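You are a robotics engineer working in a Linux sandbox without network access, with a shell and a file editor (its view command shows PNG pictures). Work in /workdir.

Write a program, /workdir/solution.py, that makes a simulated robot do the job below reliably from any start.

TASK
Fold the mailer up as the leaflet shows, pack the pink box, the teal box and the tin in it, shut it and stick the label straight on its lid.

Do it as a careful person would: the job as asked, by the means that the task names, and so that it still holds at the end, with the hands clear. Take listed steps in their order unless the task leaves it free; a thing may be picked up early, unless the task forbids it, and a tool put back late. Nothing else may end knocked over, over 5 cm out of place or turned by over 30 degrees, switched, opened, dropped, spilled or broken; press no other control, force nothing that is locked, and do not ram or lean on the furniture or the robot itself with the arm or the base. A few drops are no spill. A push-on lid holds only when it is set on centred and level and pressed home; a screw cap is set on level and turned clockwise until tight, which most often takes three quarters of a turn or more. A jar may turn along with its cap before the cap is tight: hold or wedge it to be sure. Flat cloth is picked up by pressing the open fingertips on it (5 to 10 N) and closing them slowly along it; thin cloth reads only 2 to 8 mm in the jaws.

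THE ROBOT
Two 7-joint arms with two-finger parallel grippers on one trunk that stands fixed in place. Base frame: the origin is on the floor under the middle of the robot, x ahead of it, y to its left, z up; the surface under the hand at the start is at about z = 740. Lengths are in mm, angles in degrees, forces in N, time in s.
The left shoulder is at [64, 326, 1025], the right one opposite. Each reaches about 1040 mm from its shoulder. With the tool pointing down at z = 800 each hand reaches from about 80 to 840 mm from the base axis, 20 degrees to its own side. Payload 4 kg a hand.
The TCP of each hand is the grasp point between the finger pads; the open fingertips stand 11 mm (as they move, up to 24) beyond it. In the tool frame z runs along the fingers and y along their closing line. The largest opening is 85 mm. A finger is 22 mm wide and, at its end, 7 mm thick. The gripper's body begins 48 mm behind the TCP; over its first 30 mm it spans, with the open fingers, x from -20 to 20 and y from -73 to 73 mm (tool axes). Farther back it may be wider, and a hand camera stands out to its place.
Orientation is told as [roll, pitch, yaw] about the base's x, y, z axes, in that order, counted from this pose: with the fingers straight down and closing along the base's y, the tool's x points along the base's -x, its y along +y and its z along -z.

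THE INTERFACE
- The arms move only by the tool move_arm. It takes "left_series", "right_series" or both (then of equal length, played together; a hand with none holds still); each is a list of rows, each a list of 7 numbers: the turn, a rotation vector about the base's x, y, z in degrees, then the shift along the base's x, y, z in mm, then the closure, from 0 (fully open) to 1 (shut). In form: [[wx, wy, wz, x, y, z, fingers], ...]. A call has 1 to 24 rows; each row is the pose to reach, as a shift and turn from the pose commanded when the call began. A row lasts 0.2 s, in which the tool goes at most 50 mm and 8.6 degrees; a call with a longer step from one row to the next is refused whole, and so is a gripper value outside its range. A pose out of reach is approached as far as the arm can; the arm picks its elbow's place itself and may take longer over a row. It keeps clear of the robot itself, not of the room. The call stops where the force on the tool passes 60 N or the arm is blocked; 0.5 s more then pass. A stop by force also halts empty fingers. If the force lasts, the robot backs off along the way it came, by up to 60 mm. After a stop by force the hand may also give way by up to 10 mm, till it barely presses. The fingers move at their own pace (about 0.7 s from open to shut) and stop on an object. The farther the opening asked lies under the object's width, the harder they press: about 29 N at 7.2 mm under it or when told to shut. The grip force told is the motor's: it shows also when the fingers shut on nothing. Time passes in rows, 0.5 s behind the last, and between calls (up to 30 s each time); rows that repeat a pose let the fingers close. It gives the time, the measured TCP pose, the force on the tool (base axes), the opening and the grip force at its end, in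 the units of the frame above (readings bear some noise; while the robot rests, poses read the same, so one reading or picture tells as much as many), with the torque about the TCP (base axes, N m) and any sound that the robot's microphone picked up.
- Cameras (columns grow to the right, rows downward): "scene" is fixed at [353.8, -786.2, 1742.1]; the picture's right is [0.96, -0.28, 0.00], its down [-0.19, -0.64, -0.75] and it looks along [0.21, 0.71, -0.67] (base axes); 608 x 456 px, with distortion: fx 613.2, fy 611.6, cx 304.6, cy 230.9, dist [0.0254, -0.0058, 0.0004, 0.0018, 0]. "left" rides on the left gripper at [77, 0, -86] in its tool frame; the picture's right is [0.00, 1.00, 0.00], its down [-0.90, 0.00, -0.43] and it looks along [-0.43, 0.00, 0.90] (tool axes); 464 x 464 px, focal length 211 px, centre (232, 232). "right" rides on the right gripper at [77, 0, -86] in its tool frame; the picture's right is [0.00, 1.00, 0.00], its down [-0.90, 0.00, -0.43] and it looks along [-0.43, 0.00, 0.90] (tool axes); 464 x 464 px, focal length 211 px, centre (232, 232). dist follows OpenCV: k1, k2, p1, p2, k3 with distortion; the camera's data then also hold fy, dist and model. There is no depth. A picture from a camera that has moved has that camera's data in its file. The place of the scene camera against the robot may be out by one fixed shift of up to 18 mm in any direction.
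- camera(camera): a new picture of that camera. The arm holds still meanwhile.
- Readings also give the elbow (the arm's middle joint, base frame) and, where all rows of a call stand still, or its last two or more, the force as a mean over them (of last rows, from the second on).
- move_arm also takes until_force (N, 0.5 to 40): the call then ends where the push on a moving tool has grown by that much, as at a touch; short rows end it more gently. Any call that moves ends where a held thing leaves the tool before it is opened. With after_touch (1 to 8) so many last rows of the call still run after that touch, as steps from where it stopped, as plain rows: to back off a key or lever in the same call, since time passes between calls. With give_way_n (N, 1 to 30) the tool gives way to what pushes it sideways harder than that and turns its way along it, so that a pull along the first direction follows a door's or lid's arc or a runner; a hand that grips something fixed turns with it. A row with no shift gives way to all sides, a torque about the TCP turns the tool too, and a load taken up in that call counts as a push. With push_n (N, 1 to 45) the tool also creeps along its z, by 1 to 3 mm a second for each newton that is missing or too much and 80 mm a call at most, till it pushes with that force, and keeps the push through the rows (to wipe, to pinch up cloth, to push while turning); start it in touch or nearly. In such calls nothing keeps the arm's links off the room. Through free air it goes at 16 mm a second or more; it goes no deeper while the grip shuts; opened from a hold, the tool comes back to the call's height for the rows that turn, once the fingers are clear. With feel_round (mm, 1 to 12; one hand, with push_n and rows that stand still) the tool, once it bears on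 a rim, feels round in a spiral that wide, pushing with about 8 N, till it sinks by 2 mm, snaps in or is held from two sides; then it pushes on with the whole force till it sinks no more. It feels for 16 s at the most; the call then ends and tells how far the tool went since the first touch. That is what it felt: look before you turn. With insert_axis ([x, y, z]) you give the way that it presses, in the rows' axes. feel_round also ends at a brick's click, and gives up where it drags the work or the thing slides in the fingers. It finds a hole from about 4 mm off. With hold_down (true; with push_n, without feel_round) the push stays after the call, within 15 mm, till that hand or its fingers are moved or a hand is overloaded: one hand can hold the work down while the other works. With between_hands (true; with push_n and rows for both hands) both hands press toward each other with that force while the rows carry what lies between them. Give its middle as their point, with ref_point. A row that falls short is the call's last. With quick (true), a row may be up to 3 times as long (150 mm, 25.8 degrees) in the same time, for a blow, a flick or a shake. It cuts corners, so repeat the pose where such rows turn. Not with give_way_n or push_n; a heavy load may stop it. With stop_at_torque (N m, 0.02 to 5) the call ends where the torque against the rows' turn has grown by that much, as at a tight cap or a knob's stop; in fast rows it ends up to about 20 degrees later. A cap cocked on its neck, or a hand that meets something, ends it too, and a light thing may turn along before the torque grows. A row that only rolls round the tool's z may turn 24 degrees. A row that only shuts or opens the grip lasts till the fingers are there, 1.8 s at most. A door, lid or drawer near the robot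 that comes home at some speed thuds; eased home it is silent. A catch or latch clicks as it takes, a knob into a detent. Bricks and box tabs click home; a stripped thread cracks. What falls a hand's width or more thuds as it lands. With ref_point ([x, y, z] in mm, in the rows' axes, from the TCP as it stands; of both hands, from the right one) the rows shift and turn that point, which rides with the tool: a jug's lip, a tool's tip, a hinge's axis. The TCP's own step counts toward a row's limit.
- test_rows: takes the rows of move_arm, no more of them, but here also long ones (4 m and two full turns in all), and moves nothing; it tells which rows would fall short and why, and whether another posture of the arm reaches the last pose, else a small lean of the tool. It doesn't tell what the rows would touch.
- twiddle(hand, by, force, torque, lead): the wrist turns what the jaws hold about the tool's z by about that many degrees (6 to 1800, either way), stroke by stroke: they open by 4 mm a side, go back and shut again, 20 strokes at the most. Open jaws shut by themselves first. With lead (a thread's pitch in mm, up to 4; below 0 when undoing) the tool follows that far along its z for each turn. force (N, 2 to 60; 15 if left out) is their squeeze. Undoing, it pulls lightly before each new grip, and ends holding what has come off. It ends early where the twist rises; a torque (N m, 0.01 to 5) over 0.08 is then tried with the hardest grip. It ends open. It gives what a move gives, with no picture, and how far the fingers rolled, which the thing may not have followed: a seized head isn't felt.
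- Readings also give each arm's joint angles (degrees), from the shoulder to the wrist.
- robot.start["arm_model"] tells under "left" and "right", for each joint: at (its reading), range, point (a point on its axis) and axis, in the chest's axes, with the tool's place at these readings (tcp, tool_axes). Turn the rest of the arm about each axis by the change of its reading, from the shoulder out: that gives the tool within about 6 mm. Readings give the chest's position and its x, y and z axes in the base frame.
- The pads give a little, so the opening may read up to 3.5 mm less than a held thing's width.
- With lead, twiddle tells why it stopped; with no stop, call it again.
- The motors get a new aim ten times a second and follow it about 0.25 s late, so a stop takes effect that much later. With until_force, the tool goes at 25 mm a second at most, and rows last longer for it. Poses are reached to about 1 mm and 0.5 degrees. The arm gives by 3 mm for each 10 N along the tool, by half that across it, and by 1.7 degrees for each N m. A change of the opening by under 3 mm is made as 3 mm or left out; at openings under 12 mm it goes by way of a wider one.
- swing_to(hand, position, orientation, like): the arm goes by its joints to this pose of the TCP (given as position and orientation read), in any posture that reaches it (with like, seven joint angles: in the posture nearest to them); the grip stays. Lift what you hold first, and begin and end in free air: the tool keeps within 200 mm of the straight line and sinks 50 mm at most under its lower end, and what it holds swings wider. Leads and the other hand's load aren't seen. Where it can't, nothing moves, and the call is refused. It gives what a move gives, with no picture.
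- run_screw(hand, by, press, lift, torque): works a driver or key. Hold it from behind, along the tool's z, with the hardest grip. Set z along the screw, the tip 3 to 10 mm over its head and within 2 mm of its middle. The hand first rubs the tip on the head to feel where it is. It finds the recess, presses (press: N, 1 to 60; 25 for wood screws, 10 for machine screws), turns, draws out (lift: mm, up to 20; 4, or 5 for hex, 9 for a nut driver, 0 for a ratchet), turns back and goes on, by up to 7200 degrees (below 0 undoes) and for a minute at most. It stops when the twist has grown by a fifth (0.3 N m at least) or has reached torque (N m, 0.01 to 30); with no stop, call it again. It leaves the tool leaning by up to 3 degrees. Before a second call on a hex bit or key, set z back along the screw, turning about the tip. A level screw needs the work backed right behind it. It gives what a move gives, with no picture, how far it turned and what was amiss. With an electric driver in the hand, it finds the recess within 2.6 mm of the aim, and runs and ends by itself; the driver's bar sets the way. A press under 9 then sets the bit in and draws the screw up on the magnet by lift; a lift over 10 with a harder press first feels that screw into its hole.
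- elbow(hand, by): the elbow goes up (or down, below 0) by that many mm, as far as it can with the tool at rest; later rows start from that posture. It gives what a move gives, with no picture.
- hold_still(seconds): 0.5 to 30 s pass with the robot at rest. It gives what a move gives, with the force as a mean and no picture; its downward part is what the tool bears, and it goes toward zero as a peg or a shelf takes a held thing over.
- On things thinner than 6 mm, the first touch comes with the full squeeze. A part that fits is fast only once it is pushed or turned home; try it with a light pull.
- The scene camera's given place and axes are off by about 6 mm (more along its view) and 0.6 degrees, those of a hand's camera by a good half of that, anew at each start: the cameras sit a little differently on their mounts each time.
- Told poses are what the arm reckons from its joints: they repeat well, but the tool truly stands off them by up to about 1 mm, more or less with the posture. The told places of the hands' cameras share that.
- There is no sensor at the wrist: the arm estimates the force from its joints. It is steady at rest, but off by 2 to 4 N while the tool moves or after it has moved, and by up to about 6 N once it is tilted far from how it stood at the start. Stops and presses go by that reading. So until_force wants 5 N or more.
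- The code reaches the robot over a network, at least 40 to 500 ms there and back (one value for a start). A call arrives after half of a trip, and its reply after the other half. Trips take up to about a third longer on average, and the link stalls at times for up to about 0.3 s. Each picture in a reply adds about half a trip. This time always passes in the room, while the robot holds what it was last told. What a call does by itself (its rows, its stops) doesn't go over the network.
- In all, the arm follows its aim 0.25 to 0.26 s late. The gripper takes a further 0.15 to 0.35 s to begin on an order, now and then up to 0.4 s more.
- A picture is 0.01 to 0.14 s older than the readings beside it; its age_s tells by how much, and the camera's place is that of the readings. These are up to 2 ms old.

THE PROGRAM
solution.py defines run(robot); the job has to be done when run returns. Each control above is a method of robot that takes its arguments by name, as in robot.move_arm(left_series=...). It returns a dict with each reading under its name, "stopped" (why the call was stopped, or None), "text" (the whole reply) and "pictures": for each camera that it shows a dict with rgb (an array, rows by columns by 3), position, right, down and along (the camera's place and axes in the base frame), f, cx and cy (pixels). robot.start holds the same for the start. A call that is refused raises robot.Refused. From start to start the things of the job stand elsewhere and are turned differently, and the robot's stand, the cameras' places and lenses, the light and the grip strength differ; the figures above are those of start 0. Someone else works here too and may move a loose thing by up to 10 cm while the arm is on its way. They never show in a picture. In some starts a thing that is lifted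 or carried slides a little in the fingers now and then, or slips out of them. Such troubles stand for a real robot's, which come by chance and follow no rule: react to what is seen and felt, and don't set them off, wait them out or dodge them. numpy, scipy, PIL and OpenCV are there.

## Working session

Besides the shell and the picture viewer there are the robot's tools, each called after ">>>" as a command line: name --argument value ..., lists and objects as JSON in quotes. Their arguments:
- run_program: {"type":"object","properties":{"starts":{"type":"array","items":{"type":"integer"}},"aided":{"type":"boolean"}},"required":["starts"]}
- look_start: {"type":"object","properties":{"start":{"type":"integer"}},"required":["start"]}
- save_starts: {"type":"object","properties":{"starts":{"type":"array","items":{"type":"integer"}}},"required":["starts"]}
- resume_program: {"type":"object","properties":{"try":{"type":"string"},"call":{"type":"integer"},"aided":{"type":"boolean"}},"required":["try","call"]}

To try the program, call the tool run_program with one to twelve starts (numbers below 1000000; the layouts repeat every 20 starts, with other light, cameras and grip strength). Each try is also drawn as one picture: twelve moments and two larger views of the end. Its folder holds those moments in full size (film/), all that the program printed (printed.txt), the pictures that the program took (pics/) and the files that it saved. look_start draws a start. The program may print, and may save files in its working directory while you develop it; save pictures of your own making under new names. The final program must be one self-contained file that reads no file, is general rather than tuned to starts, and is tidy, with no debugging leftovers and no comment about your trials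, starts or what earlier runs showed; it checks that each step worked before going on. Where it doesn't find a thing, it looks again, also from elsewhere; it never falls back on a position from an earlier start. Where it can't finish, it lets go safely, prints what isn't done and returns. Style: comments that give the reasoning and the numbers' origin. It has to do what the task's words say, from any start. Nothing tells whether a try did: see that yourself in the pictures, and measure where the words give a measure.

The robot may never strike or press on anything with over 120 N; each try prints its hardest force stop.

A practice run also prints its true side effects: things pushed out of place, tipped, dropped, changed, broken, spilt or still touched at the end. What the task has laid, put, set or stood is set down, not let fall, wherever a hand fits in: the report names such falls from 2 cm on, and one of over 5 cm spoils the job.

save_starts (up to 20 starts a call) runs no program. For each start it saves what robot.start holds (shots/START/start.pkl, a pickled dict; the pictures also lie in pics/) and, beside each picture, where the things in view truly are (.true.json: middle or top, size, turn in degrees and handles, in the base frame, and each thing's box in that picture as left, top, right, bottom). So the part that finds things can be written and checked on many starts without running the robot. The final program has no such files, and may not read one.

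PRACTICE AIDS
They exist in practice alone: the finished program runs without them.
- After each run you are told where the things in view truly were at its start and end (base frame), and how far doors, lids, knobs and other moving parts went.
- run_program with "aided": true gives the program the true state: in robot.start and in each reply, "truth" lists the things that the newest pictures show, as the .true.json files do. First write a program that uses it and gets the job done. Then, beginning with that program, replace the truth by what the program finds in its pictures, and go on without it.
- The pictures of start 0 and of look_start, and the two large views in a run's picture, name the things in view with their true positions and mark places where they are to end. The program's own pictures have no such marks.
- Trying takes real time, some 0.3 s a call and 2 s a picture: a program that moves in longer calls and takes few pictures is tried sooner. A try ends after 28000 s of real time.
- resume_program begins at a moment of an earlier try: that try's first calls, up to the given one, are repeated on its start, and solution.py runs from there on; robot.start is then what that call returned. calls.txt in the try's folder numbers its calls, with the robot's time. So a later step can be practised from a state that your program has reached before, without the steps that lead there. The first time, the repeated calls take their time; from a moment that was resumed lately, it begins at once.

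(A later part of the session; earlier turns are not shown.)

```bash
cd /workdir && cat src/d_fold.py src/e_move.py
```

```text
# ------------------------------------------------------------ working on the card
#
# A crease springs back to about 0.6 of the angle it was bent to, so every wall and flap
# is bent far past its place. The blank weighs next to nothing: while one hand bends, the
# other holds. The arm gives about 0.4 mm for each newton, so a pose that lies 5 mm inside
# the card presses on it with 10 to 15 N.

def viewpoint(box, side, heading):
    """Above one end of the box, the box in the part of the picture that the fingers leave free."""
    p = box.at((side * 130, -45, 255))
    camera = vec(cos(heading), sin(heading), 0)
    fingers = unit(box.at((0, 10, 20)) - 45 * camera - p)
    return Pose(p, spin(lean_and_heading(tool(fingers, camera))[0]) @ upright(heading), 60)


def check_grip(hand, low, high, what):
    if not low <= hand.gap <= high:
        raise Trouble(f'the {hand.name} hand missed {what} (its jaws read {hand.gap:.1f} mm)')


class Ear(namedtuple('Ear', 'box side wall camera', defaults=[1])):
    """Poses for work on an ear, the only edge of the flat blank that is easy to get hold of."""

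    def holding(self, z, x=45, y=-20):
        """For the other hand, on the floor panel."""
        return self.box.tip((-self.side * x, y, 4.5 + z), leaning(-self.side, 8, 0, -self.side * X))

    def at_end(self, out, z):
        R = leaning(self.side, 7, 0, self.camera * self.wall * Y)
        return self.box.pad((self.side * (133 + out), self.wall * 69, z), R, 51, self.side * X)

    def lifting(self, bite=5):
        """The pad presses into the 43 mm long ear's end and takes it along by friction."""
        def at(angle):
            return self.at_end((43 - bite) * cos(angle) - 43, (43 - bite) * sin(angle) + min(3, 0.3 * angle))

        return [self.at_end(8, 8), self.at_end(7, 0), at(0), *sweep(at, 0, 80, step=5), self.at_end(-30, 58)]

    def flattening(self):
        """The shut fingertips' edge takes a raised ear down again, 30 mm from its crease."""
        def at(angle):
            return self.box.tip((self.side * (83 + 30 * cos(angle)), self.wall * 69, 3 + 30 * sin(angle)),
                                leaning(self.side, 0, 0, self.camera * self.wall * Y))

        return [*[at(70).raised(35)] * 4, *sweep(at, 70, -6, step=10), *[at(-6)] * 8, at(0).raised(60)]

    def pinch(self, wall_angle, ear_angle=0, gap=0, slant=68, out=0, sink=0):
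        along = vec(0, self.wall * cos(wall_angle), sin(wall_angle))
        across = self.side * X * cos(ear_angle) + np.cross(self.wall * X, along) * sin(ear_angle)
        point = vec(self.side * (90 + out), self.wall * 49.5, 1.5 - sink) + 17 * across + 21 * along
        return self.box.tip(point, pinching(along, across, slant, self.camera), gap)


def take_ear(hand, ear, flat, slant, then=()):
    """Pinch an ear upright, lifting it first if it is `flat`. The other hand stays on the floor panel."""
    holder = hand.rig.hands[-hand.side]
    around, shut = ear.pinch(0, 80, 76, slant, out=4), ear.pinch(0, 80, 0, slant)
    holder.reach([ear.holding(10), ear.holding(70)])
    holder.go(ear.holding(-9), step=6)
    for bite in (5, 7.5) if flat else (0,):     # the second try allows for a fit that is 2 mm out
        if flat:
            lift = ear.lifting(bite)
            regrip = hand.arm.hop(lift[-1], around, 70, back=35)
            hand.reach([*lift, *regrip, *then])
            hand.go(*lift[1:3], step=3)
            hand.go(*lift[3:], step=10)
            hand.go(*regrip)
        else:
            hand.reach([around, *then], back=35)
        hand.go(*[shut] * 5)
        if hand.gap > 1.6:
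            break
    check_grip(hand, 1.6, 4.6, 'the ear')


def bend_wall(rig, box, wall, flat):
    """Bend the front or back wall up by its left ear."""
    left, right, ear = rig.hands[LEFT], rig.hands[RIGHT], Ear(box, LEFT, wall)
    # The ear is straightened as the wall rises, which keeps the wrist off the table.
    rise = sweep(ear.pinch, (0, 80), (5, 65), (35, 45), (65, 20), (85, 0))
    over = sweep(lambda angle: ear.pinch(angle, sink=1), 85, 124)
    loose = ear.pinch(72, gap=17)
    leave = sweep(ear.pinch, 124, 72) + [loose] * 4 + [loose.backed(60).raised(10)]
    take_ear(left, ear, flat, 68, rise + over + leave)
    left.go(*rise)
    right.go(ear.holding(70), ear.holding(120, 215, -35))
    left.go(*over, *over[-1:] * 8, *leave, step=15)


def crease_wall(rig, box, wall, standing):
    """Lay a wall that stands at an angle over onto the floor panel, so that it stays upright."""
    left, right = rig.hands[LEFT], rig.hands[RIGHT]
    start = min(standing - 10, 75)

    def face(angle, radius, off):
        return (wall * (49.5 + radius * cos(angle) + 1.5 * sin(angle) + off),
                1.5 + radius * sin(angle) - 1.5 * cos(angle))

    if wall == BACK:
        def hold(z):
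            return box.tip((-162, 0, 5.3 + z), leaning(LEFT, 12, 0, -X))

        def push(angle, x=-30, radius=43, out=8, back=8, off=0):
            return box.tip((x, *face(angle, radius, off)), leaning(RIGHT, out, -back, Y), spot=-11 * X)

        # The lid stands on this wall: sweep it over by its top first, then slide down to the wall.
        swept = ([push(start, 40, 172, 35, 0, off=25)]
                 + sweep(lambda angle: push(angle, 40, 172, 35, 0), start, 130, step=5)
                 + sweep(push, (130, 40, 172, 35, 0), (132, -30, 43, 8, 8), step=10))
        clear = push(80, 40, 120, 35, 0, off=40)
        back, press = 0, 15
    else:
        def hold(z):
            return box.tip((-35, 18, 5 + z), leaning(LEFT, 20, 12))

        def push(angle, off=0):
            return box.tip((45, *face(angle, 42, off + 7)), leaning(RIGHT, 8, 12, X)).raised(1)

        swept = [push(start, off=25)] + sweep(push, start, 132, step=5)
        clear = push(80, off=40).raised(40)
        back, press = 70, 13

    def flatten(angle):
        return push(angle).raised(-np.interp(angle, (100, 124, 132, 150, 161), (1, 2, 3, 9, 12)))

    down, up = sweep(flatten, 132, 163, step=3), sweep(flatten, 163, 100, step=4) + [clear]
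    left.reach([hold(10), hold(10).backed(back)], back=back)
    left.go(hold(-press), step=6)
    right.reach(swept + down + up)
    right.go(*swept, *down)
    rig.pause(6)    # the crease creeps under load
    right.go(*up, step=15)
    left.go(hold(10).backed(80))


def wall_grip(box, side, z, gap=0):
    return box.tip((side * 35, -49.5, z), leaning(side, 12, 0, side * X), gap)


def take_front_wall(rig, box, side, then=()):
    """Pinch the front wall low down: that fixes the box and can carry it."""
    hand = rig.hands[side]
    hand.reach([wall_grip(box, side, 70, 30), wall_grip(box, side, 16, 30), *then])
    hand.go(wall_grip(box, side, 16, 30), *[wall_grip(box, side, 16)] * 5, step=15)
    check_grip(hand, 1.6, 4.6, 'the front wall')
    return hand


def leave_front_wall(hand, box):
    side = hand.side
    hand.go(wall_grip(box, side, 16), *[wall_grip(box, side, 16, 26)] * 4, wall_grip(box, side, 100, 26),
            step=20)


def ear_push(box, side, wall, angle, radius=None, off=0):
    """The shut fingertips behind an ear; the edge of theirs that bears changes as the ear turns."""
    if radius is None:
        radius = np.interp(angle, (0, 70, 90, 110, 150), (30, 33, 27, 25, 32))
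    x = 95.4 + radius * cos(angle) + 1.5 * sin(angle)
    inward = radius * sin(angle) - 1.5 * cos(angle) - off + np.interp(angle, (70, 110), (-11, 11))
    front = np.interp(angle, (0, 80), (0, 18)) if wall == BACK else 0   # keeps the hand off the lid
    return box.tip((side * x, wall * (49.5 - inward), 13), leaning(side, 40, front))


def fold_ears(rig, box, side):
    hand = rig.hands[side]
    for wall in (BACK, FRONT):
        def push(angle):
            return ear_push(box, side, wall, angle)

        behind = ear_push(box, side, wall, 0, 26, 38)
        inward, outward = sweep(push, 0, 152, step=8), sweep(push, 152, 55, step=10)
        hand.reach([behind, *inward], CLEAR if wall == BACK else 90, back=70)
        hand.go(push(0), *inward, step=10)
        rig.pause(3)
        hand.go(*outward, outward[-1].backed(80), step=20)


def scoop_side(rig, box, side, held):
    """Tip the box, gripped when it lay at `held`, so that a finger gets under the side flap; raise that."""
    hand, holder = rig.hands[side], rig.hands[-side]

    def tipped(angle):
        return wall_grip(held.hinged(vec(0, 51, 0), -angle * X), -side, 15)

    def finger(out, z):
        return box.pad((side * (93.5 + out), -32, z), leaning(side, 40, 0), 51, side * X)

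    def lifting(angle):
        return finger(86 * cos(angle), 7 + 86 * sin(angle) - 6 * min(1, angle / 45))

    holder.go(*sweep(tipped, 0, 12, step=3))
    hand.reach([finger(112, 20), lifting(88)], 90)
    hand.go(finger(112, 7), finger(86, 7), *sweep(lifting, 0, 20, step=5), step=6)
    holder.go(*sweep(tipped, 12, 0, step=3), wall_grip(held, -side, 12))
    hand.go(*sweep(lifting, 20, 88, step=5), finger(20, 90), finger(50, 130), step=12)


def rolling(box, side, x, z, out, gap=58):
    return box.pad((side * x, -2, z + 1), leaning(side, out, 5), gap, -side * X)


def roll_side(rig, box, side, curled):
    """Roll the side flap over the ears, squeeze it into a double wall and press its tab home."""
    hand = rig.hands[side]

    def keys(*rows):
        return [rolling(box, side, *row) for row in rows]

    def astride(z, gap):
        return box.tip((side * 91.5, -2, z), leaning(side, 0, 5), gap)

    def on_top(z):
        return box.tip((side * 90, 0, z), leaning(side, 0, 6))

    if curled:  # from an earlier roll: the outer finger has to stand it up before the inner one bears
        up = keys((90, 66, 25, 70), (36, 70, 25, 70), (58, 62, 25, 44))
        over = keys((57, 48, 12, 42), (60, 24, 0, 38))
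    else:       # the inner finger leads the flap's end up, over and down; the outer one arrives outside
        up = keys((200, 46, 25), *[(99.7 + 92 * cos(a) + 1.5 * sin(a), 92 * sin(a) - 1.5 * cos(a) - 1.5, 25)
                                   for a in (33, 42, 52, 62, 72, 82, 90)], (80, 88, 25), (64, 77, 25))
        over = keys((57, 67, 22), (57, 56, 18), (58, 46, 12), (60, 36, 6), (61, 23, 0))
    hand.reach(up + over, 130)
    hand.go(*up[1:], step=8)
    hand.go(*over, *[astride(22, 38)] * 3, step=6, turn=4)
    # The tab scrapes over the floor on its last 15 mm: a low grip that lifts a little eases it.
    # Sinking again leads the tab into its slot, and a push on the wall's top clicks it home.
    clicks = rig.clicks
    for lift in (3, 6, 3):
        hand.go(*[astride(12, 32)] * 3, *[astride(12, 20)] * 2, *[astride(12 + lift, 0)] * 7, step=25)
        if 12 < hand.gap < 25:
            continue
        check_grip(hand, 7, 12, 'the inner wall')   # outer wall, ears and inner wall are 3 mm each
        hand.go(*[astride(7, 0)] * 4, *[astride(9, 34)] * 5, astride(90, 34), *[on_top(90)] * 4, on_top(60))
        hand.go(*[on_top(42)] * 3, step=3)
        hand.go(on_top(90), *[astride(90, 34)] * 3)
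        if rig.clicks > clicks:
            return
    raise Trouble('its tab did not click home')


def bend_wings(rig, box):
    """Pinch both wings of the upright lid and swing them in, one hand holding for the other."""
    def on_wing(side, angle, gap=0):
        along = vec(side * cos(angle), -sin(angle), 0)
        return box.tip(vec(side * 82, 50.5, 106) + 20 * along, pinching(along, Z, 55, -1), gap)

    def swung(side, *angles):
        return sweep(lambda angle: on_wing(side, angle), *angles)

    for side, hand in rig.hands.items():
        hand.reach([on_wing(side, 0, 34), *swung(side, 0, 132, 68)], back=50)
    rig.together(lambda side: [on_wing(side, 0)] * 5)
    for hand in rig.hands.values():
        check_grip(hand, 1.6, 4.6, 'a wing')
    for side in (RIGHT, LEFT):
        rig.hands[side].go(*swung(side, 0, 132), *[on_wing(side, 132)] * 8, *swung(side, 132, 68))
    rig.together(lambda side: [on_wing(side, 68, 17)] * 4 + [on_wing(side, 68, 17).backed(70)])


def crease_wings(rig, box):
    """Slide the jaws over lid and wing and squeeze the wing flat: then it rests past square."""
    def astride(side, x, gap, behind=54.5, z=104):
        return box.tip((side * x, behind - gap / 2, z), leaning(side, 35, 0, side * X), gap)

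    for side, hand in rig.hands.items():
        hand.reach([astride(side, 130, 28), astride(side, 68, 28)], back=40)
    rig.together(lambda side: [astride(side, 68, 28)], step=6)
    rig.together(lambda side: [astride(side, 68, 20)] * 3 + [astride(side, 68, 13, 53)] * 3
                 + [astride(side, 68, 8, 52).opened(3)] * 13)
    rig.together(lambda side: [astride(side, 68, 16)] * 3 + [astride(side, 68, 28)] * 3
                 + [astride(side, 130, 28)], step=8)
    rig.together(lambda side: [astride(side, 175, 28, z=170)])


def on_side_wall(box, side, z):
    return box.tip((side * 98.5, -8, 50 + z), leaning(side, 30, 0, side * X), 47)


def hold_side_wall(rig, box, side=LEFT):
    """Press on the top of a side wall, outside of the lid's way."""
    hand = rig.hands[side]
    hand.reach([on_side_wall(box, side, 8)], back=60)
    hand.go(*[on_side_wall(box, side, -7)] * 3, step=4)
    return hand


def bend_tuck(rig, box):
    """Bend the tuck flap only so far that it keeps the spring that later holds the lid down."""
    hand = rig.hands[RIGHT]

    def on_tuck(angle, gap=0):
        along = vec(0, -sin(angle), cos(angle))
        return box.tip(vec(15, 51.5, 146) + 20 * along, pinching(along, X, 40, -1), gap)

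    bend, unbend = sweep(on_tuck, 0, 100, step=5), sweep(on_tuck, 100, 48)
    hand.reach([on_tuck(0, 34), *bend, *unbend], 250, back=50)
    hand.go(*[on_tuck(0)] * 5)
    check_grip(hand, 1.6, 4.6, 'the tuck flap')
    hand.go(*bend, *bend[-1:] * 10, *unbend, *[on_tuck(48, 17)] * 4, on_tuck(48, 17).backed(60))


def shut_lid(rig, box):
    """Hold lid and tuck flap in a V between the jaws and lead the flap in behind the front wall."""
    hand = rig.hands[RIGHT]

    def on_lid(angle, along, off):
        return vec(20, 49.5 - along * cos(angle) + off * sin(angle),
                   50.6 + along * sin(angle) + off * cos(angle))

    def jaws(point, pitch, gap, finger):
        toward = finger * vec(0, sin(pitch), cos(pitch))
        return box.pad(point, leaning(RIGHT, 12, 90 - pitch, X), gap, toward, ahead=2.3)

    def in_vee(angle):
        # The lower pad bears on the flap, which is bent to 130 degrees, 26 mm from its crease.
        point = on_lid(angle, 95.5 + 26 * cos(130) + 1.5 * sin(130), 1.5 * cos(130) - 26 * sin(130))
        return jaws(point, angle + np.interp(angle, (15, 45, 88.5), (35, 25, 0)), 24, -1)

    def on_top(angle, pitch=80, gap=46, off=1.5):
        return jaws(on_lid(angle, 69.5, off), pitch, gap, 1)

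    down = [jaws(vec(20, 31, z), 88.5, 24, -1) for z in (195, 165, 150)] + [in_vee(88.5)]
    swing = sweep(in_vee, 88.5, 15, step=4)
    # With the flap's end behind the wall, the lower finger steps out and the upper one presses on.
    let_in = sweep(on_top, (15, 50, 24), (13, 80, 46), step=5)
    hand.reach(down + swing + let_in, 250)
    hand.go(*down, step=5)
    hand.go(*swing)
    hand.go(*let_in)
    hand.go(on_top(6), *[on_top(0, off=-1)] * 3, *[on_top(0, off=-6)] * 8, on_top(10), step=3)
    hand.go(on_top(0, off=90))


# ------------------------------------------------------ making room, moving the blank
#
# Outlines, in the mailer's frame, of what the hands sweep while they fold: below the height
# of the label feeder, and below that of the things to be packed (with a lane behind the lid).

HANDS_ZONE = prism([(-385, -105), (-385, 105), (-265, 138), (215, 135), (275, 118), (302, 16),
                    (302, -50), (270, -195), (200, -235), (-265, -135)], 0, 1)
LOW_ZONES = [prism(mirrored((275, -130), (275, 130)), 0, 1), prism(mirrored((185, 0), (185, 300)), 0, 1)]
HUB = vec(0, 35, 0)     # middle of the smallest circle round the blank, close to its centre of mass


def rim(solids):
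    """Points round what the solids cover of the table, 15 mm apart."""
    contours = cv2.findContours(np.uint8(Map.paint(solids)), cv2.RETR_EXTERNAL, cv2.CHAIN_APPROX_NONE)[0]
    j, i = np.vstack(contours)[::3, 0].T
    return np.c_[Map.XS[i], Map.YS[j], np.full(len(i), TABLE)]


def crowding(table, points):
    """Grows as the points come within 20 mm of an obstacle, and fast once they are in it."""
    return (np.maximum(0, 20 - table.clearance(points)) ** 2).sum(axis=-1)


def work_place(table, state, items, xs, ideal):
    """Where the mailer should lie: clear of obstacles, with few items in the way, near the `ideal`.

    Both arms reach all that they have to with the box between 20 mm right and 100 mm left.
    """
    square = Frame.on_table(*ideal, SQUARE)
    outline = square.local(rim([square.at(HANDS_ZONE),
                                *mailer_solids({**state, 'x': ideal[0], 'y': ideal[1], 'yaw': SQUARE})]))

    def cost(place):
        box = Frame.on_table(*place, SQUARE)
        taken = Map.paint([box.at(zone) for zone in LOW_ZONES], 35)
        return (crowding(table, box.at(outline)) / 10 + np.abs(np.subtract(place, ideal)) @ (1, 0.2)
                + 8 * sum(Map.holds(taken, item) for item in items.values()))

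    x, y = min(product(xs, range(-20, 101, 10)), key=cost)
    return Frame.on_table(x, y, SQUARE)


def route(table, state, goal):
    """Frames that lead the mailer to the goal: straight, or turning it where there is room."""
    box = frame_of(state)
    outline = box.local(rim(mailer_solids(state))) - HUB
    start, turn = np.r_[box.at(HUB)[:2], state['yaw']], wrap(SQUARE - state['yaw'])
    ways = []
    for turn in (turn, turn - 360 * np.sign(turn)):
        end = np.r_[goal.at(HUB)[:2], start[2] + turn]
        ways.append([start, end])
        for x, y in product(np.arange(table.edge + 45, 680, 25), range(-120, 170, 25)):
            ways.append([start, (x, y, start[2]), (x, y, end[2]), end])

    def stops(keys):
        return np.array(sweep(vec, *np.array(keys) * (1, 1, 3), step=15)) / (1, 1, 3)

    def cost(keys):
        x, y, yaw = stops(keys).T[..., None]
        points = np.stack([x + cos(yaw) * outline[:, 0] - sin(yaw) * outline[:, 1],
                           y + sin(yaw) * outline[:, 0] + cos(yaw) * outline[:, 1]], axis=-1)
        return len(x) + crowding(table, points).sum() / 100

    return [Frame.on_table(*stop).shifted(*-HUB) for stop in stops(min(ways, key=cost))]


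def choose_ear(rig, table, state, items, walls, frames):
    """The hand and ear with which the blank gets farthest along the frames, and how many it passes."""
    box = frame_of(state)

    def drawback(choice):
        hand, ear = choice
        end, held = ear.at_end(0, 0).p, ear.holding(0).p
        room = min([table.clearance(end[None])[0]]
                   + [np.hypot(item['x'] - end[0], item['y'] - end[1]) for item in items.values()])
        return (10 * max(0, 60 - room)                                  # for the open finger
                + max(0, 60 + hand.side * (end[1] - held[1]))           # arms should not cross
                - 100 * (state['ear', ear.side, ear.wall] > 30) - 40 * (ear.side == LEFT))

    choices = sorted([(hand, Ear(box, side, wall, camera)) for hand, side, wall, camera
                      in product(rig.hands.values(), (LEFT, RIGHT), walls, (1, -1))], key=drawback)
    for (low, high), share in product(((-np.inf, 100), (100, 250)), (1, 0.7, 0.4, 0.2)):
        count = max(1, round(share * len(frames)))
        for hand, ear in (choice for choice in choices if low <= drawback(choice) < high):
            poses = [ear._replace(box=frame).pinch(0, 80, slant=90) for frame in [box] + frames[:count]]
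            if (hand.best_room(ear.lifting()[::9] + poses) > 8
                    and rig.hands[-hand.side].best_room([ear.holding(0)]) > 8):
                return hand, ear, count
    raise Trouble('no ear of the blank can be reached')


def drag_by_ear(hand, ear, flat, frames):
    """Pressed fingertips would hold the blank to the table as fast as to themselves: it needs a handle."""
    holder, there = hand.rig.hands[-hand.side], ear._replace(box=frames[-1])
    # As the jaws open, the ear springs back against one of them and sets the blank back by 8 mm.
    way = [ear._replace(box=frame).pinch(0, 80, slant=90) for frame in frames]
    way.append(there.pinch(0, 80, slant=90, out=8))
    take_ear(hand, ear, flat, 90, way)
    away = [ear.holding(15), ear.holding(90, 100)]  # from the other wrist, if the arm can
    if holder.arm.room(holder.read('joint angles'), holder.aim, away) > 5:
        holder.go(*away)
    holder.reach([holder.parking()])
    hand.go(*way, *[way[-1].opened(76)] * 5, way[-1].opened(76).raised(60))
    if ear.side == RIGHT:   # left raised, it would prop its wall off the floor panel
        hand.go(*there.flattening(), step=15)
    hand.reach([hand.parking()])


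def drag_by_wall(rig, box, frames):
    way = [wall_grip(frame, RIGHT, 16) for frame in frames]
    hand = take_front_wall(rig, box, RIGHT, way)
    hand.go(*way)
    leave_front_wall(hand, frames[-1])
```

```bash
cd /workdir && cat src/c_sight.py src/z_dev.py
```

```text
# --------------------------------------------------------------------------- seeing
#
# A colour is (ln R/G, ln B/G) less that of the table in the same picture, which takes
# out shadows and each camera's cast. The values are medians over the things' faces.

MAT = vec(-0.16, -0.18)     # the table's own colour, to within 0.05
COLOURS = {'table': (0, 0), 'card': (0.31, -0.12), 'grey': (0.16, 0.16),
           'pink box': (0.50, 0.18), 'teal box': (-0.55, 0.14), 'tin': (0.26, -0.66)}
ITEMS = ('pink box', 'teal box', 'tin')
ZOOM = 2                    # pictures are enlarged so that outlines fall between pixels


class View:
    """A hand camera's picture, sorted into colours, and its geometry."""

    def __init__(self, picture, hand):
        self.hand, self.position = hand, np.array(picture['position'], float)
        self.axes = np.array([picture[axis] for axis in ('right', 'down', 'along')], float)
        self.f = picture['f'] * ZOOM
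        self.centre = vec(picture['cx'], picture['cy']) * ZOOM - 0.5
        rgb = cv2.resize(np.float32(picture['rgb']), None, fx=ZOOM, fy=ZOOM)
        rgb = cv2.GaussianBlur(rgb, (0, 0), 1.0) + 1
        self.size = rgb.shape[:2]
        lit, colour = rgb.max(axis=2) > 35, np.log(rgb[..., ::2] / rgb[..., 1:2])
        table, level = MAT, 130.0
        for radius in (0.16, 0.1, 0.07):
            near = lit & (np.linalg.norm(colour - table, axis=2) < radius)
            if near.sum() > 10000:
                table, level = np.median(colour[near], axis=0), np.median(rgb[..., 1][near])
        offs = np.array([np.linalg.norm(colour - np.float32(table + c), axis=2)
                         for c in COLOURS.values()])
        nearest = cv2.medianBlur(np.uint8(np.where(lit & (offs.min(axis=0) < 0.3),
                                                   offs.argmin(axis=0), 255)), 3)
        masks = self.masks = {name: nearest == i for i, name in enumerate(COLOURS)}
        # Against the table's brightness the floor has under 0.5, card 1.3, the tin 1.6, the label 1.85.
        light, colour = rgb[..., 1] / level, colour - np.float32(table)
        masks['around'] = masks['table'] | masks['teal box']    # the blue floor is in here too
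        masks['teal box'] &= light > 0.55
        glare = masks['card'] & (light > 1.45) & (colour[..., 1] < -0.21)
        masks['tin'] |= glare
        masks['card'] &= ~glare
        # Pink blurs into the table's green by way of grey; that fringe is shared out between them.
        fringe = masks['grey'] & (cv2.dilate(np.uint8(masks['pink box']), np.ones((9, 9))) > 0)
        masks['pink box'] |= fringe & (colour[..., 0] > COLOURS['pink box'][0] / 2)
        masks['ground'] = masks['table'] | masks['card'] | fringe & ~masks['pink box']
        # Glass tints the table by 0.09.
        tint = np.linalg.norm(cv2.GaussianBlur(colour, (0, 0), 2), axis=2)
        masks['bare'] = (tint < 0.06) & (light > 0.4)
        white = np.uint8(masks['grey'] & (light > 1.1))
        outlines = cv2.findContours(white, cv2.RETR_EXTERNAL, cv2.CHAIN_APPROX_SIMPLE)[0]
        masks['label'] = cv2.drawContours(white, outlines, -1, 1, cv2.FILLED) > 0   # print and all
        masks['not label'] = ~masks['label']
        masks['feeder'] = masks['grey'] & (light < 1)
        self.distances = {}

    def camera(self, mount=None):
        mount = self.hand.mount if mount is None else mount
        return self.position + mount[:3] @ self.axes, spin(mount[3:]) @ self.axes

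    def project(self, points, mount=None):
        position, axes = self.camera(mount)
        local = (points - position) @ axes.T
        return local[..., :2] / np.maximum(local[..., 2:], 1) * self.f + self.centre

    def on_level(self, pixels, height):
        """Where the pixels' rays come down to that height over the table."""
        position, axes = self.camera()
        rays = (np.asarray(pixels, float) - self.centre) / self.f @ axes[:2] + axes[2]
        return position + rays * (TABLE + height - position[2]) / np.minimum(rays[..., 2:], -1e-3)

    def sample(self, image, pixels, beyond=0):
        """The image at these pixels, interpolated."""
        return map_coordinates(image, pixels.T[::-1], np.float32, order=1, cval=beyond).T

    def distance(self, colour):
        """For every pixel, how far it is to the nearest one of that colour."""
        if colour not in self.distances:
            self.distances[colour] = np.minimum(99, cv2.distanceTransform(
                np.uint8(~self.masks[colour]), cv2.DIST_L2, cv2.DIST_MASK_PRECISE))
        return self.distances[colour]

    def draw(self, solids, shrink=1):
        """The silhouette of convex solids."""
        canvas = np.zeros([n // shrink for n in self.size], np.uint8)
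        for solid in solids:
            pixels = np.clip(self.project(solid) / shrink, -4000, 4000)
            cv2.fillConvexPoly(canvas, cv2.convexHull(np.int32(pixels * 16)), 1, shift=4)
        return canvas

    def outline(self, solids):
        """Points along the silhouette, each as two corners' numbers and a share between them."""
        marks, first = [], 0
        for solid in solids:
            pixels = np.clip(self.project(solid), -4000, 4000)
            hull = cv2.convexHull(np.float32(pixels), returnPoints=False).ravel()
            for a, b in zip(hull, np.roll(hull, -1)):
                edge = pixels[b] - pixels[a]
                length = max(np.linalg.norm(edge), 1e-6)
                n = int(min(length / 5, 60))
                marks += [(first + a, first + b, t,
                           *(pixels[a] + t * edge + vec(edge[1], -edge[0]) * 4 / length))
                          for t in (np.arange(n) + 0.5) / max(n, 1)]
            first += len(solid)
        marks = np.array(marks).reshape(-1, 5)
        marks = marks[self.sample(self.draw(solids), marks[:, 3:], beyond=1) == 0]
        return marks[:, 0].astype(int), marks[:, 1].astype(int), marks[:, 2:3]


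def prism(outline, low, high):
    return np.array([(x, y, z) for z in (low, high) for x, y in outline], float)


def mirrored(*points):
    return [(sign * x, y) for x, y in points for sign in (1, -1)]


def mailer_panels():
    """Each panel's parent, a point on its crease, its way out from it, and its corners when flat."""
    panels = {'front': (None, (0, -49.5), -Y, mirrored((90, -49.5), (90, -97.5))),
              'back': (None, (0, 49.5), Y, mirrored((90, 49.5), (90, 98.6))),
              'lid': ('back', (0, 98.6), Y, mirrored((82, 98.6), (82, 194.1))),
              'tuck': ('lid', (0, 194.1), Y,
                       mirrored((77, 194.1), (76, 220), (71.5, 228.6), (63.7, 234.4), (55, 236)))}
    ear = ((90, 52), (130, 52), (134, 56), (134, 80.5), (109, 94.4), (90, 96))
    wing = ((82, 101.5), (92, 104.7), (102.7, 113.3), (112, 125.5), (121, 142.5), (120.5, 173.3),
            (82, 187))
    for side in (LEFT, RIGHT):
        def flap(parent, *corners):
            return parent, (side * corners[0][0], 0), side * X, [(side * x, y) for x, y in corners]

        def strip(parent, x0, y0, x1, y1):
            return flap(parent, (x0, y0), (x0, -y0), (x1, y1), (x1, -y1))

        panels['ear', side, FRONT] = flap('front', *[(x, -y) for x, y in ear])
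        panels['ear', side, BACK] = flap('back', *ear)
        panels['wing', side] = flap('lid', *wing)
        panels['outer', side] = strip(None, 93.4, 51, 142.4, 51)
        panels['top', side] = strip(('outer', side), 142.4, 47, 149.3, 46)
        panels['inner', side] = strip(('top', side), 149.3, 46, 195, 43)
    return {name: (parent, vec(*pivot, 1.5), np.cross(outward, Z), prism(corners, 0, 3))
            for name, (parent, pivot, outward, corners) in panels.items()}


PANELS = mailer_panels()
FLOOR = prism(mirrored((93.4, -49.5), (93.4, 49.5)), 0, 3)


def frame_of(state):
    return Frame.on_table(state['x'], state['y'], state['yaw'])


def mailer_solids(state):
    frames = {None: frame_of(state)}
    solids = [frames[None].at(FLOOR)]
    for name, (parent, pivot, axis, corners) in PANELS.items():
        frames[name] = frames[parent].hinged(pivot, axis * state[name])
        solids.append(frames[name].at(corners))
    return solids


def rigid(corners):
    return lambda state: [frame_of(state).at(corners) + Z * state['z']]


# `halo` is how far blur spreads the colour past the true edge, in pixels.
Shape = namedtuple('Shape', 'solids colour background halo')
CUBOID = prism(mirrored((21, -21), (21, 21)), 0, 24)
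DRUM = prism([(22 * cos(a), 22 * sin(a)) for a in range(0, 360, 20)], 0, 21)
SHEET = prism(mirrored((38, -30), (38, 30)), 0, 0.1)
MAILER = Shape(mailer_solids, 'card', 'around', 1.7)
LABEL = Shape(rigid(SHEET), 'label', 'not label', 0)
SHAPES = {name: Shape(rigid(DRUM if name == 'tin' else CUBOID), name, 'ground', 0) for name in ITEMS}
POSE_DOUBT = {'x': 20, 'y': 20, 'yaw': 10}


def search(shape, views, state, choices, loyalty=0.4):
    """Try the listed values, one name after the other, for the silhouette that covers the most
    of the thing's colour and the least background. Where the pictures don't tell, the state stays."""
    votes = [(view.masks[shape.colour].astype(np.float32) - view.masks[shape.background])[::4, ::4]
             for view in views]

    def score(trial):
        solids = shape.solids(trial)
        return sum((view.draw(solids, 4) * vote).sum() for view, vote in zip(views, votes))

    for name, values in choices:
        trials = [{**state, name: value} for value in (state[name], *values)]
        state = max(trials, key=lambda trial: score(trial) - loyalty * abs(trial[name] - state[name]))
    return state


def fit(shape, views, state, doubt, calibrate=()):
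    """Gauss-Newton fit of the silhouette to the colour's edges, heeding far edges less and less.

    `doubt` tells which values may change, and by about how much. The cameras of the hands in
    `calibrate` are fitted along. Returns the state, and the share of its outline in plain
    sight that lies on an edge.
    """
    n = len(doubt)
    prior = np.r_[[state[name] for name in doubt], np.zeros(6 * len(calibrate))]
    spread = np.r_[list(doubt.values()), [3.5, 3.5, 3.5, 0.35, 0.35, 0.35] * len(calibrate)]
    steps = np.minimum(spread / 10, 0.3)

    def pixels(values, marks):
        corners = np.vstack(shape.solids({**state, **dict(zip(doubt, values))}))
        mounts = dict(zip(calibrate, values[n:].reshape(-1, 6)))
        return [view.project(corners[a] * (1 - t) + corners[b] * t, mounts.get(view.hand))
                for view, (a, b, t) in zip(views, marks)]

    def distances(places):
        return [np.concatenate([view.sample(view.distance(colour), uv, beyond=99)
                                for view, uv in zip(views, places)])
                for colour in (shape.colour, shape.background)]

    values = prior.copy()
    for reach in (24, 24, 16, 12, 8, 6, 4, 4, 4):   # pixels
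        solids = shape.solids({**state, **dict(zip(doubt, values))})
        marks = [view.outline(solids) for view in views]
        inside, outside = distances(pixels(values, marks))
        slopes = np.array([np.subtract(*distances(pixels(values + step, marks))) - (inside - outside)
                           for step in np.diag(steps)]).T / steps
        # Neighbouring points err alike, so each counts as if it were good to 6 pixels only.
        weights = np.maximum(0, 1 - ((inside + outside) / (1.5 * reach)) ** 2) ** 2 / 6 ** 2
        normal = slopes.T * weights @ slopes + np.diag(spread ** -2)
        values -= np.linalg.solve(normal, slopes.T * weights @ (inside - outside + shape.halo)
                                  + (values - prior) / spread ** 2)
        for hand, mount in zip(calibrate, values[n:].reshape(-1, 6)):
            hand.mount = mount.copy()
    plain = np.minimum(inside, outside) < 2
    return ({**state, **dict(zip(doubt, values))},
            (inside + outside < 4)[plain].sum() / (plain.sum() + 5))


def sightings(shape, views, z):
    """States in which a rigid thing, `z` over the table, may be: the likeliest first."""
    found = []
    for view in views:
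        _, _, stats, middles = cv2.connectedComponentsWithStats(np.uint8(view.masks[shape.colour]))
        height = shape.solids({'x': 0, 'y': 0, 'yaw': 0, 'z': z})[0][:, 2].mean() - TABLE
        for area, middle in zip(stats[1:, cv2.CC_STAT_AREA], middles[1:]):
            x, y, _ = view.on_level(middle, height)
            if area < 150 or not Map.covers(x, y):
                continue
            state = {'x': x, 'y': y, 'yaw': SQUARE, 'z': z}
            if not 0.5 < area / max(1, view.draw(shape.solids(state)).sum()) < 1.7:
                continue
            if not any(np.hypot(x - other['x'], y - other['y']) < 15 for other, _ in found):
                state = search(shape, views, state, [('yaw', SQUARE + np.arange(-80, 90, 10))], 0)
                found.append(fit(shape, views, state, POSE_DOUBT))
    return [state for state, quality in sorted(found, key=lambda f: -f[1]) if quality > 0.45]


class Map:
    """The table from above, in cells of 5 mm: its front edge, and how far it is to any obstacle."""
    XS, YS = np.arange(150, 1100, 5.0), np.arange(-650, 650, 5.0)
    CELLS = np.stack(np.meshgrid(XS, YS, [TABLE], indexing='ij'), axis=-1).reshape(-1, 3)

    @classmethod
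    def covers(cls, x, y):
        return cls.XS[0] < x < cls.XS[-1] and cls.YS[0] < y < cls.YS[-1]

    @classmethod
    def seen(cls, views, colour):
        """In how many views each cell has that colour."""
        return sum(view.sample(np.uint8(view.masks[colour]), view.project(cls.CELLS))
                   for view in views).reshape(len(cls.XS), -1)

    @classmethod
    def index(cls, points):
        return (np.asarray(points)[..., :2] - (cls.XS[0], cls.YS[0])) / 5

    @classmethod
    def paint(cls, solids, margin=0):
        canvas = np.zeros((len(cls.XS), len(cls.YS)), np.uint8)
        for solid in solids:
            cv2.fillConvexPoly(canvas, cv2.convexHull(np.int32(cls.index(solid)[:, ::-1] * 16)), 1, shift=4)
        return cv2.distanceTransform(1 - canvas, cv2.DIST_L2, 5) * 5 <= margin

    @classmethod
    def holds(cls, painted, state):
        i, j = np.int32(cls.index((state['x'], state['y'])))
        return painted[i, j]

    @classmethod
    def blank(cls, views):
        """Roughly where the flat blank lies: its shape is tried everywhere, at every 5 degrees."""
        votes = np.float32(np.sign(cls.seen(views, 'card') - cls.seen(views, 'table')))
        best = (-np.inf, None)
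        for yaw in range(0, 360, 5):
            state = {'x': cls.XS[55], 'y': cls.YS[55], 'yaw': yaw, **dict.fromkeys(PANELS, 0.0)}
            scores = cv2.filter2D(votes, -1, np.float32(cls.paint(mailer_solids(state))[:111, :111]),
                                  borderType=cv2.BORDER_CONSTANT)
            i, j = np.unravel_index(scores.argmax(), scores.shape)
            best = max(best, (scores[i, j], {**state, 'x': cls.XS[i], 'y': cls.YS[j]}), key=lambda b: b[0])
        return best[1]

    def __init__(self, views, movable):
        """Free is what any view shows bare, and what the `movable` solids stand on or hide."""
        bare = self.seen(views, 'bare') > np.maximum(0.5, 0.5 * self.seen(views, 'table'))
        bare = cv2.morphologyEx(np.uint8(bare), cv2.MORPH_OPEN, np.ones((3, 3)))
        _, parts, stats, _ = cv2.connectedComponentsWithStats(bare | self.paint(movable, 22))
        top = parts == 1 + stats[1:, cv2.CC_STAT_AREA].argmax()
        # The front edge is the line at which most columns begin, less 12 mm of metal trim.
        fronts = self.XS[(top & bare).argmax(axis=0)[((top & bare).sum(axis=0) > 20) & (np.abs(self.YS) < 400)]]
        self.edge = np.median(max((fronts[np.abs(fronts - x) < 12] for x in self.XS), key=len)) - 12
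        free = top | (self.XS < self.edge + 25)[:, None]
        free = np.uint8(cv2.morphologyEx(np.uint8(free), cv2.MORPH_CLOSE, np.ones((3, 3))))
        self.field = 5 * (cv2.distanceTransform(free, cv2.DIST_L2, 5)
                          - cv2.distanceTransform(1 - free, cv2.DIST_L2, 5))

    def clearance(self, points):
        return map_coordinates(self.field, np.moveaxis(self.index(points), -1, 0), order=1, mode='nearest')


# ---- development only
import pickle, traceback, os, time
SHOTS, TRUTH, AT, LOG, EXPERIMENT = [], {}, {}, open('log.txt', 'w'), None
JOINTS = []
NAMES = {'front wall': 'front', 'back wall': 'back', 'lid': 'lid', 'tuck flap': 'tuck'}
for _sn, _s in (('left', -1), ('right', 1)):
    NAMES.update({f'{_sn} front ear': ('ear', _s, -1), f'{_sn} back ear': ('ear', _s, 1), f'{_sn} lid wing': ('wing', _s),
                  f'{_sn} outer wall': ('outer', _s), f'{_sn} wall top': ('top', _s), f'{_sn} inner wall': ('inner', _s)})
def log(*a): print(*a, file=LOG, flush=True)
_print = print
def print(*a, **k):
    _print(*a, **k)
    if not k: log('!!', *a)

class Spy:
    def __init__(self, robot):
        self.r, self.start, self.Refused, self.tag, self.n, self.t = robot, robot.start, robot.Refused, 'start', 0, 0
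        self.note(robot.start)
        for c in ('left', 'right'):
            if c in robot.start.get('pictures', {}): SHOTS.append(dict(tag='start', cam=c, pic=robot.start['pictures'][c], truth=dict(TRUTH), n=0))
    def note(self, rep):
        for t in rep.get('truth') or []: TRUTH[t['name']] = {**t, 'n': self.n}
        self.t = rep.get('t', self.t)
    def __getattr__(self, name):
        f = getattr(self.r, name)
        def call(**kw):
            try: rep = f(**kw)
            except self.Refused as e:
                log('   refused', name, e); raise
            self.n += 1; self.note(rep)
            if name == 'camera': SHOTS.append(dict(tag=self.tag, cam=kw['camera'], pic=rep['pictures'][kw['camera']], truth=dict(TRUTH), n=self.n))
            if name == 'swing_to': log(f'   swing {kw["hand"]} #{self.n}')
            if rep.get('stopped') or 'out of reach' in rep.get('text', ''): log(f'   stop #{self.n}', rep.get('stopped'), [l for l in rep['text'].split('\n') if 'reach' in l][:1])
            if name != 'camera': JOINTS.append((self.n, name, self.tag, [rep.get(h + '_joint angles') for h in ('left', 'right')], [(rep.get(h + '_position'), rep.get(h + '_orientation'), rep.get(h + '_contact_force'), rep.get(h + '_finger_gap')) for h in ('left', 'right')], kw))
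            if rep.get('heard'): log(f'   heard #{self.n}', rep['heard'])
            return rep
        return call

def instrument(job, spy):
    def short(n): return ''.join(w[0] for w in n.split())
    def terr(state, name, per=360):
        t = TRUTH.get(name)
        if not t: return f"{state['x']:.0f},{state['y']:.0f},{state['yaw']:.0f}"
        return f"{t['centre'][0]:.0f},{t['centre'][1]:.0f},{t['yaw']:.0f} err {state['x']-t['centre'][0]:.1f},{state['y']-t['centre'][1]:.1f},{wrap(state['yaw']-t['yaw'], per):.1f}" + (f" tilt {t['tilt']}" if t.get('tilt') else '')
    def wrapm(name, before=None, after=None):
        f = getattr(job, name)
        def g(*a, **k):
            if before: before(*a, **k)
            r = f(*a, **k)
            if after: after(r, *a, **k)
            return r
        setattr(job, name, g)
    def after_look(r, *a, **k):
        s = job.state; js = ''
        for n, key in NAMES.items():
            t = TRUTH.get('mailer ' + n, {}); tv = t.get('now'); old = '?' if t.get('n', 0) < spy.n - 2 else ''
            if key in dict(k.get('expect', a[1] if len(a) > 1 else ())) or (tv is not None and abs(tv - s[key]) > 8 and not old):
                js += f" {short(n)}={s[key]:.0f}" + (f"({tv:.0f}{old})" if tv is not None else '')
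        SHOTS[-1]['state'] = dict(s)
        log(f'  look #{spy.n} t={spy.t:.0f} q={QUAL[-1]:.2f}', terr(s, 'mailer'), js)
    def before_attempt(what, *a, **k):
        spy.tag = what; log(what, f'#{spy.n}'); dump()
    wrapm('look', after=after_look); wrapm('attempt', before=before_attempt)
    wrapm('find_item', after=lambda r, n, v: log(f'  {n} #{spy.n}', terr(r, n, 90)))
    wrapm('find_label', after=lambda r, v: log(f'  label #{spy.n}', terr(r, 'label')))
    wrapm('label_on_lid', after=lambda r: log('  on lid', r and terr(r, 'label'), r and (job.box.local(frame_of(r).origin).round(1), round(r['yaw'] - job.state['yaw'], 1))))
    wrapm('survey', after=lambda r: log('  survey', terr(job.state, 'mailer'), job.table.edge, [h.mount.round(1) for h in job.hands.values()]))
    wrapm('bring_to', before=lambda goal, w: log('  goal', goal.origin[:2]))
    def dump():
        d = {k: v for k, v in vars(job).items() if k in ('state', 'items', 'label')}
        d.update(table=job.table and vars(job.table), places=[p and p.origin for p in (job.first_place, job.place)],
                 mounts=[h.mount for h in job.hands.values()], start={k: spy.start[k] for k in ('arm_model', 'chest position', 'chest axes')},
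                 aims=[tuple(h.aim) for h in job.hands.values()])
        AT[spy.n] = pickle.dumps({**d, 'table': None}); AT['table'] = d['table']
    def keep(name):
        def before(*a):
            log(f'== {name} {a} #{spy.n} t={spy.t:.0f}'); dump()
        wrapm(name, before=before)
    for name in ('lay_out', 'raise_back_wall', 'raise_front_wall', 'close_side', 'pack', 'shut', 'stick_label'): keep(name)

QUAL = [0]
_fit = fit
def fit(*a, **k):
    r = _fit(*a, **k); QUAL.append(r[1]); return r
_check = check_grip
def check_grip(hand, low, high, what):
    log(f'   grip {what} {hand.gap:.1f}'); _check(hand, low, high, what)
_lih = label_in_hand
def label_in_hand(view, place):
    r = _lih(view, place); t = TRUTH.get('label')
    log('   in hand', place.local(r.origin).round(1), spin_of(place.R.T @ r.R)[2].round(1), round(QUAL[-1], 2), t and ('true', place.local(t['centre']).round(0), round(wrap(t['yaw'] - spin_of(place.R)[2])))); return r
_ce = choose_ear
def choose_ear(*a):
    r = _ce(*a); log('  ear', r[0].name, r[1][1:], r[2], 'of', len(a[-1])); return r
_cl = choose_label_grip
def choose_label_grip(*a):
    r = _cl(*a); log('  label grip', r[0].name, r[1]); return r

_Job, _run = Job, run
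def run(robot):
    global Job
    spy = Spy(robot)
    def Job(robot):
        saved = pickle.loads(RESUME) if RESUME else None
        if saved: spy.start = {**spy.start, **saved['start']}
        job = _Job(robot); instrument(job, spy)
        if saved:
            job.state, job.items, job.label = saved['state'], saved['items'], saved['label']
            job.table = Map.__new__(Map); vars(job.table).update(saved['table'])
            job.first_place, job.place = [p if p is None else Frame.on_table(p[0], p[1], SQUARE) for p in saved['places']]
            for h, m, a in zip(job.hands.values(), saved['mounts'], saved['aims']): h.mount, h.aim = m, Pose(*a)
            for name in SKIP: setattr(job, name, lambda: None)
        if EXPERIMENT: EXPERIMENT(job); raise SystemExit
        return job
    try: _run(spy)
    except SystemExit: pass
    except Exception:
        log('CRASH', traceback.format_exc()); _print('CRASH', traceback.format_exc()[-200:])
    log('end', spy.n, spy.t)
    pickle.dump(SHOTS, open('shots.pkl', 'wb')); pickle.dump(AT, open('at.pkl', 'wb')); pickle.dump(JOINTS, open('joints.pkl', 'wb'))
def tv(*names): return ' '.join(f"{''.join(w[0] for w in n.split())}={TRUTH.get('mailer '+n,{}).get('now',float('nan')):.0f}" for n in names)
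```

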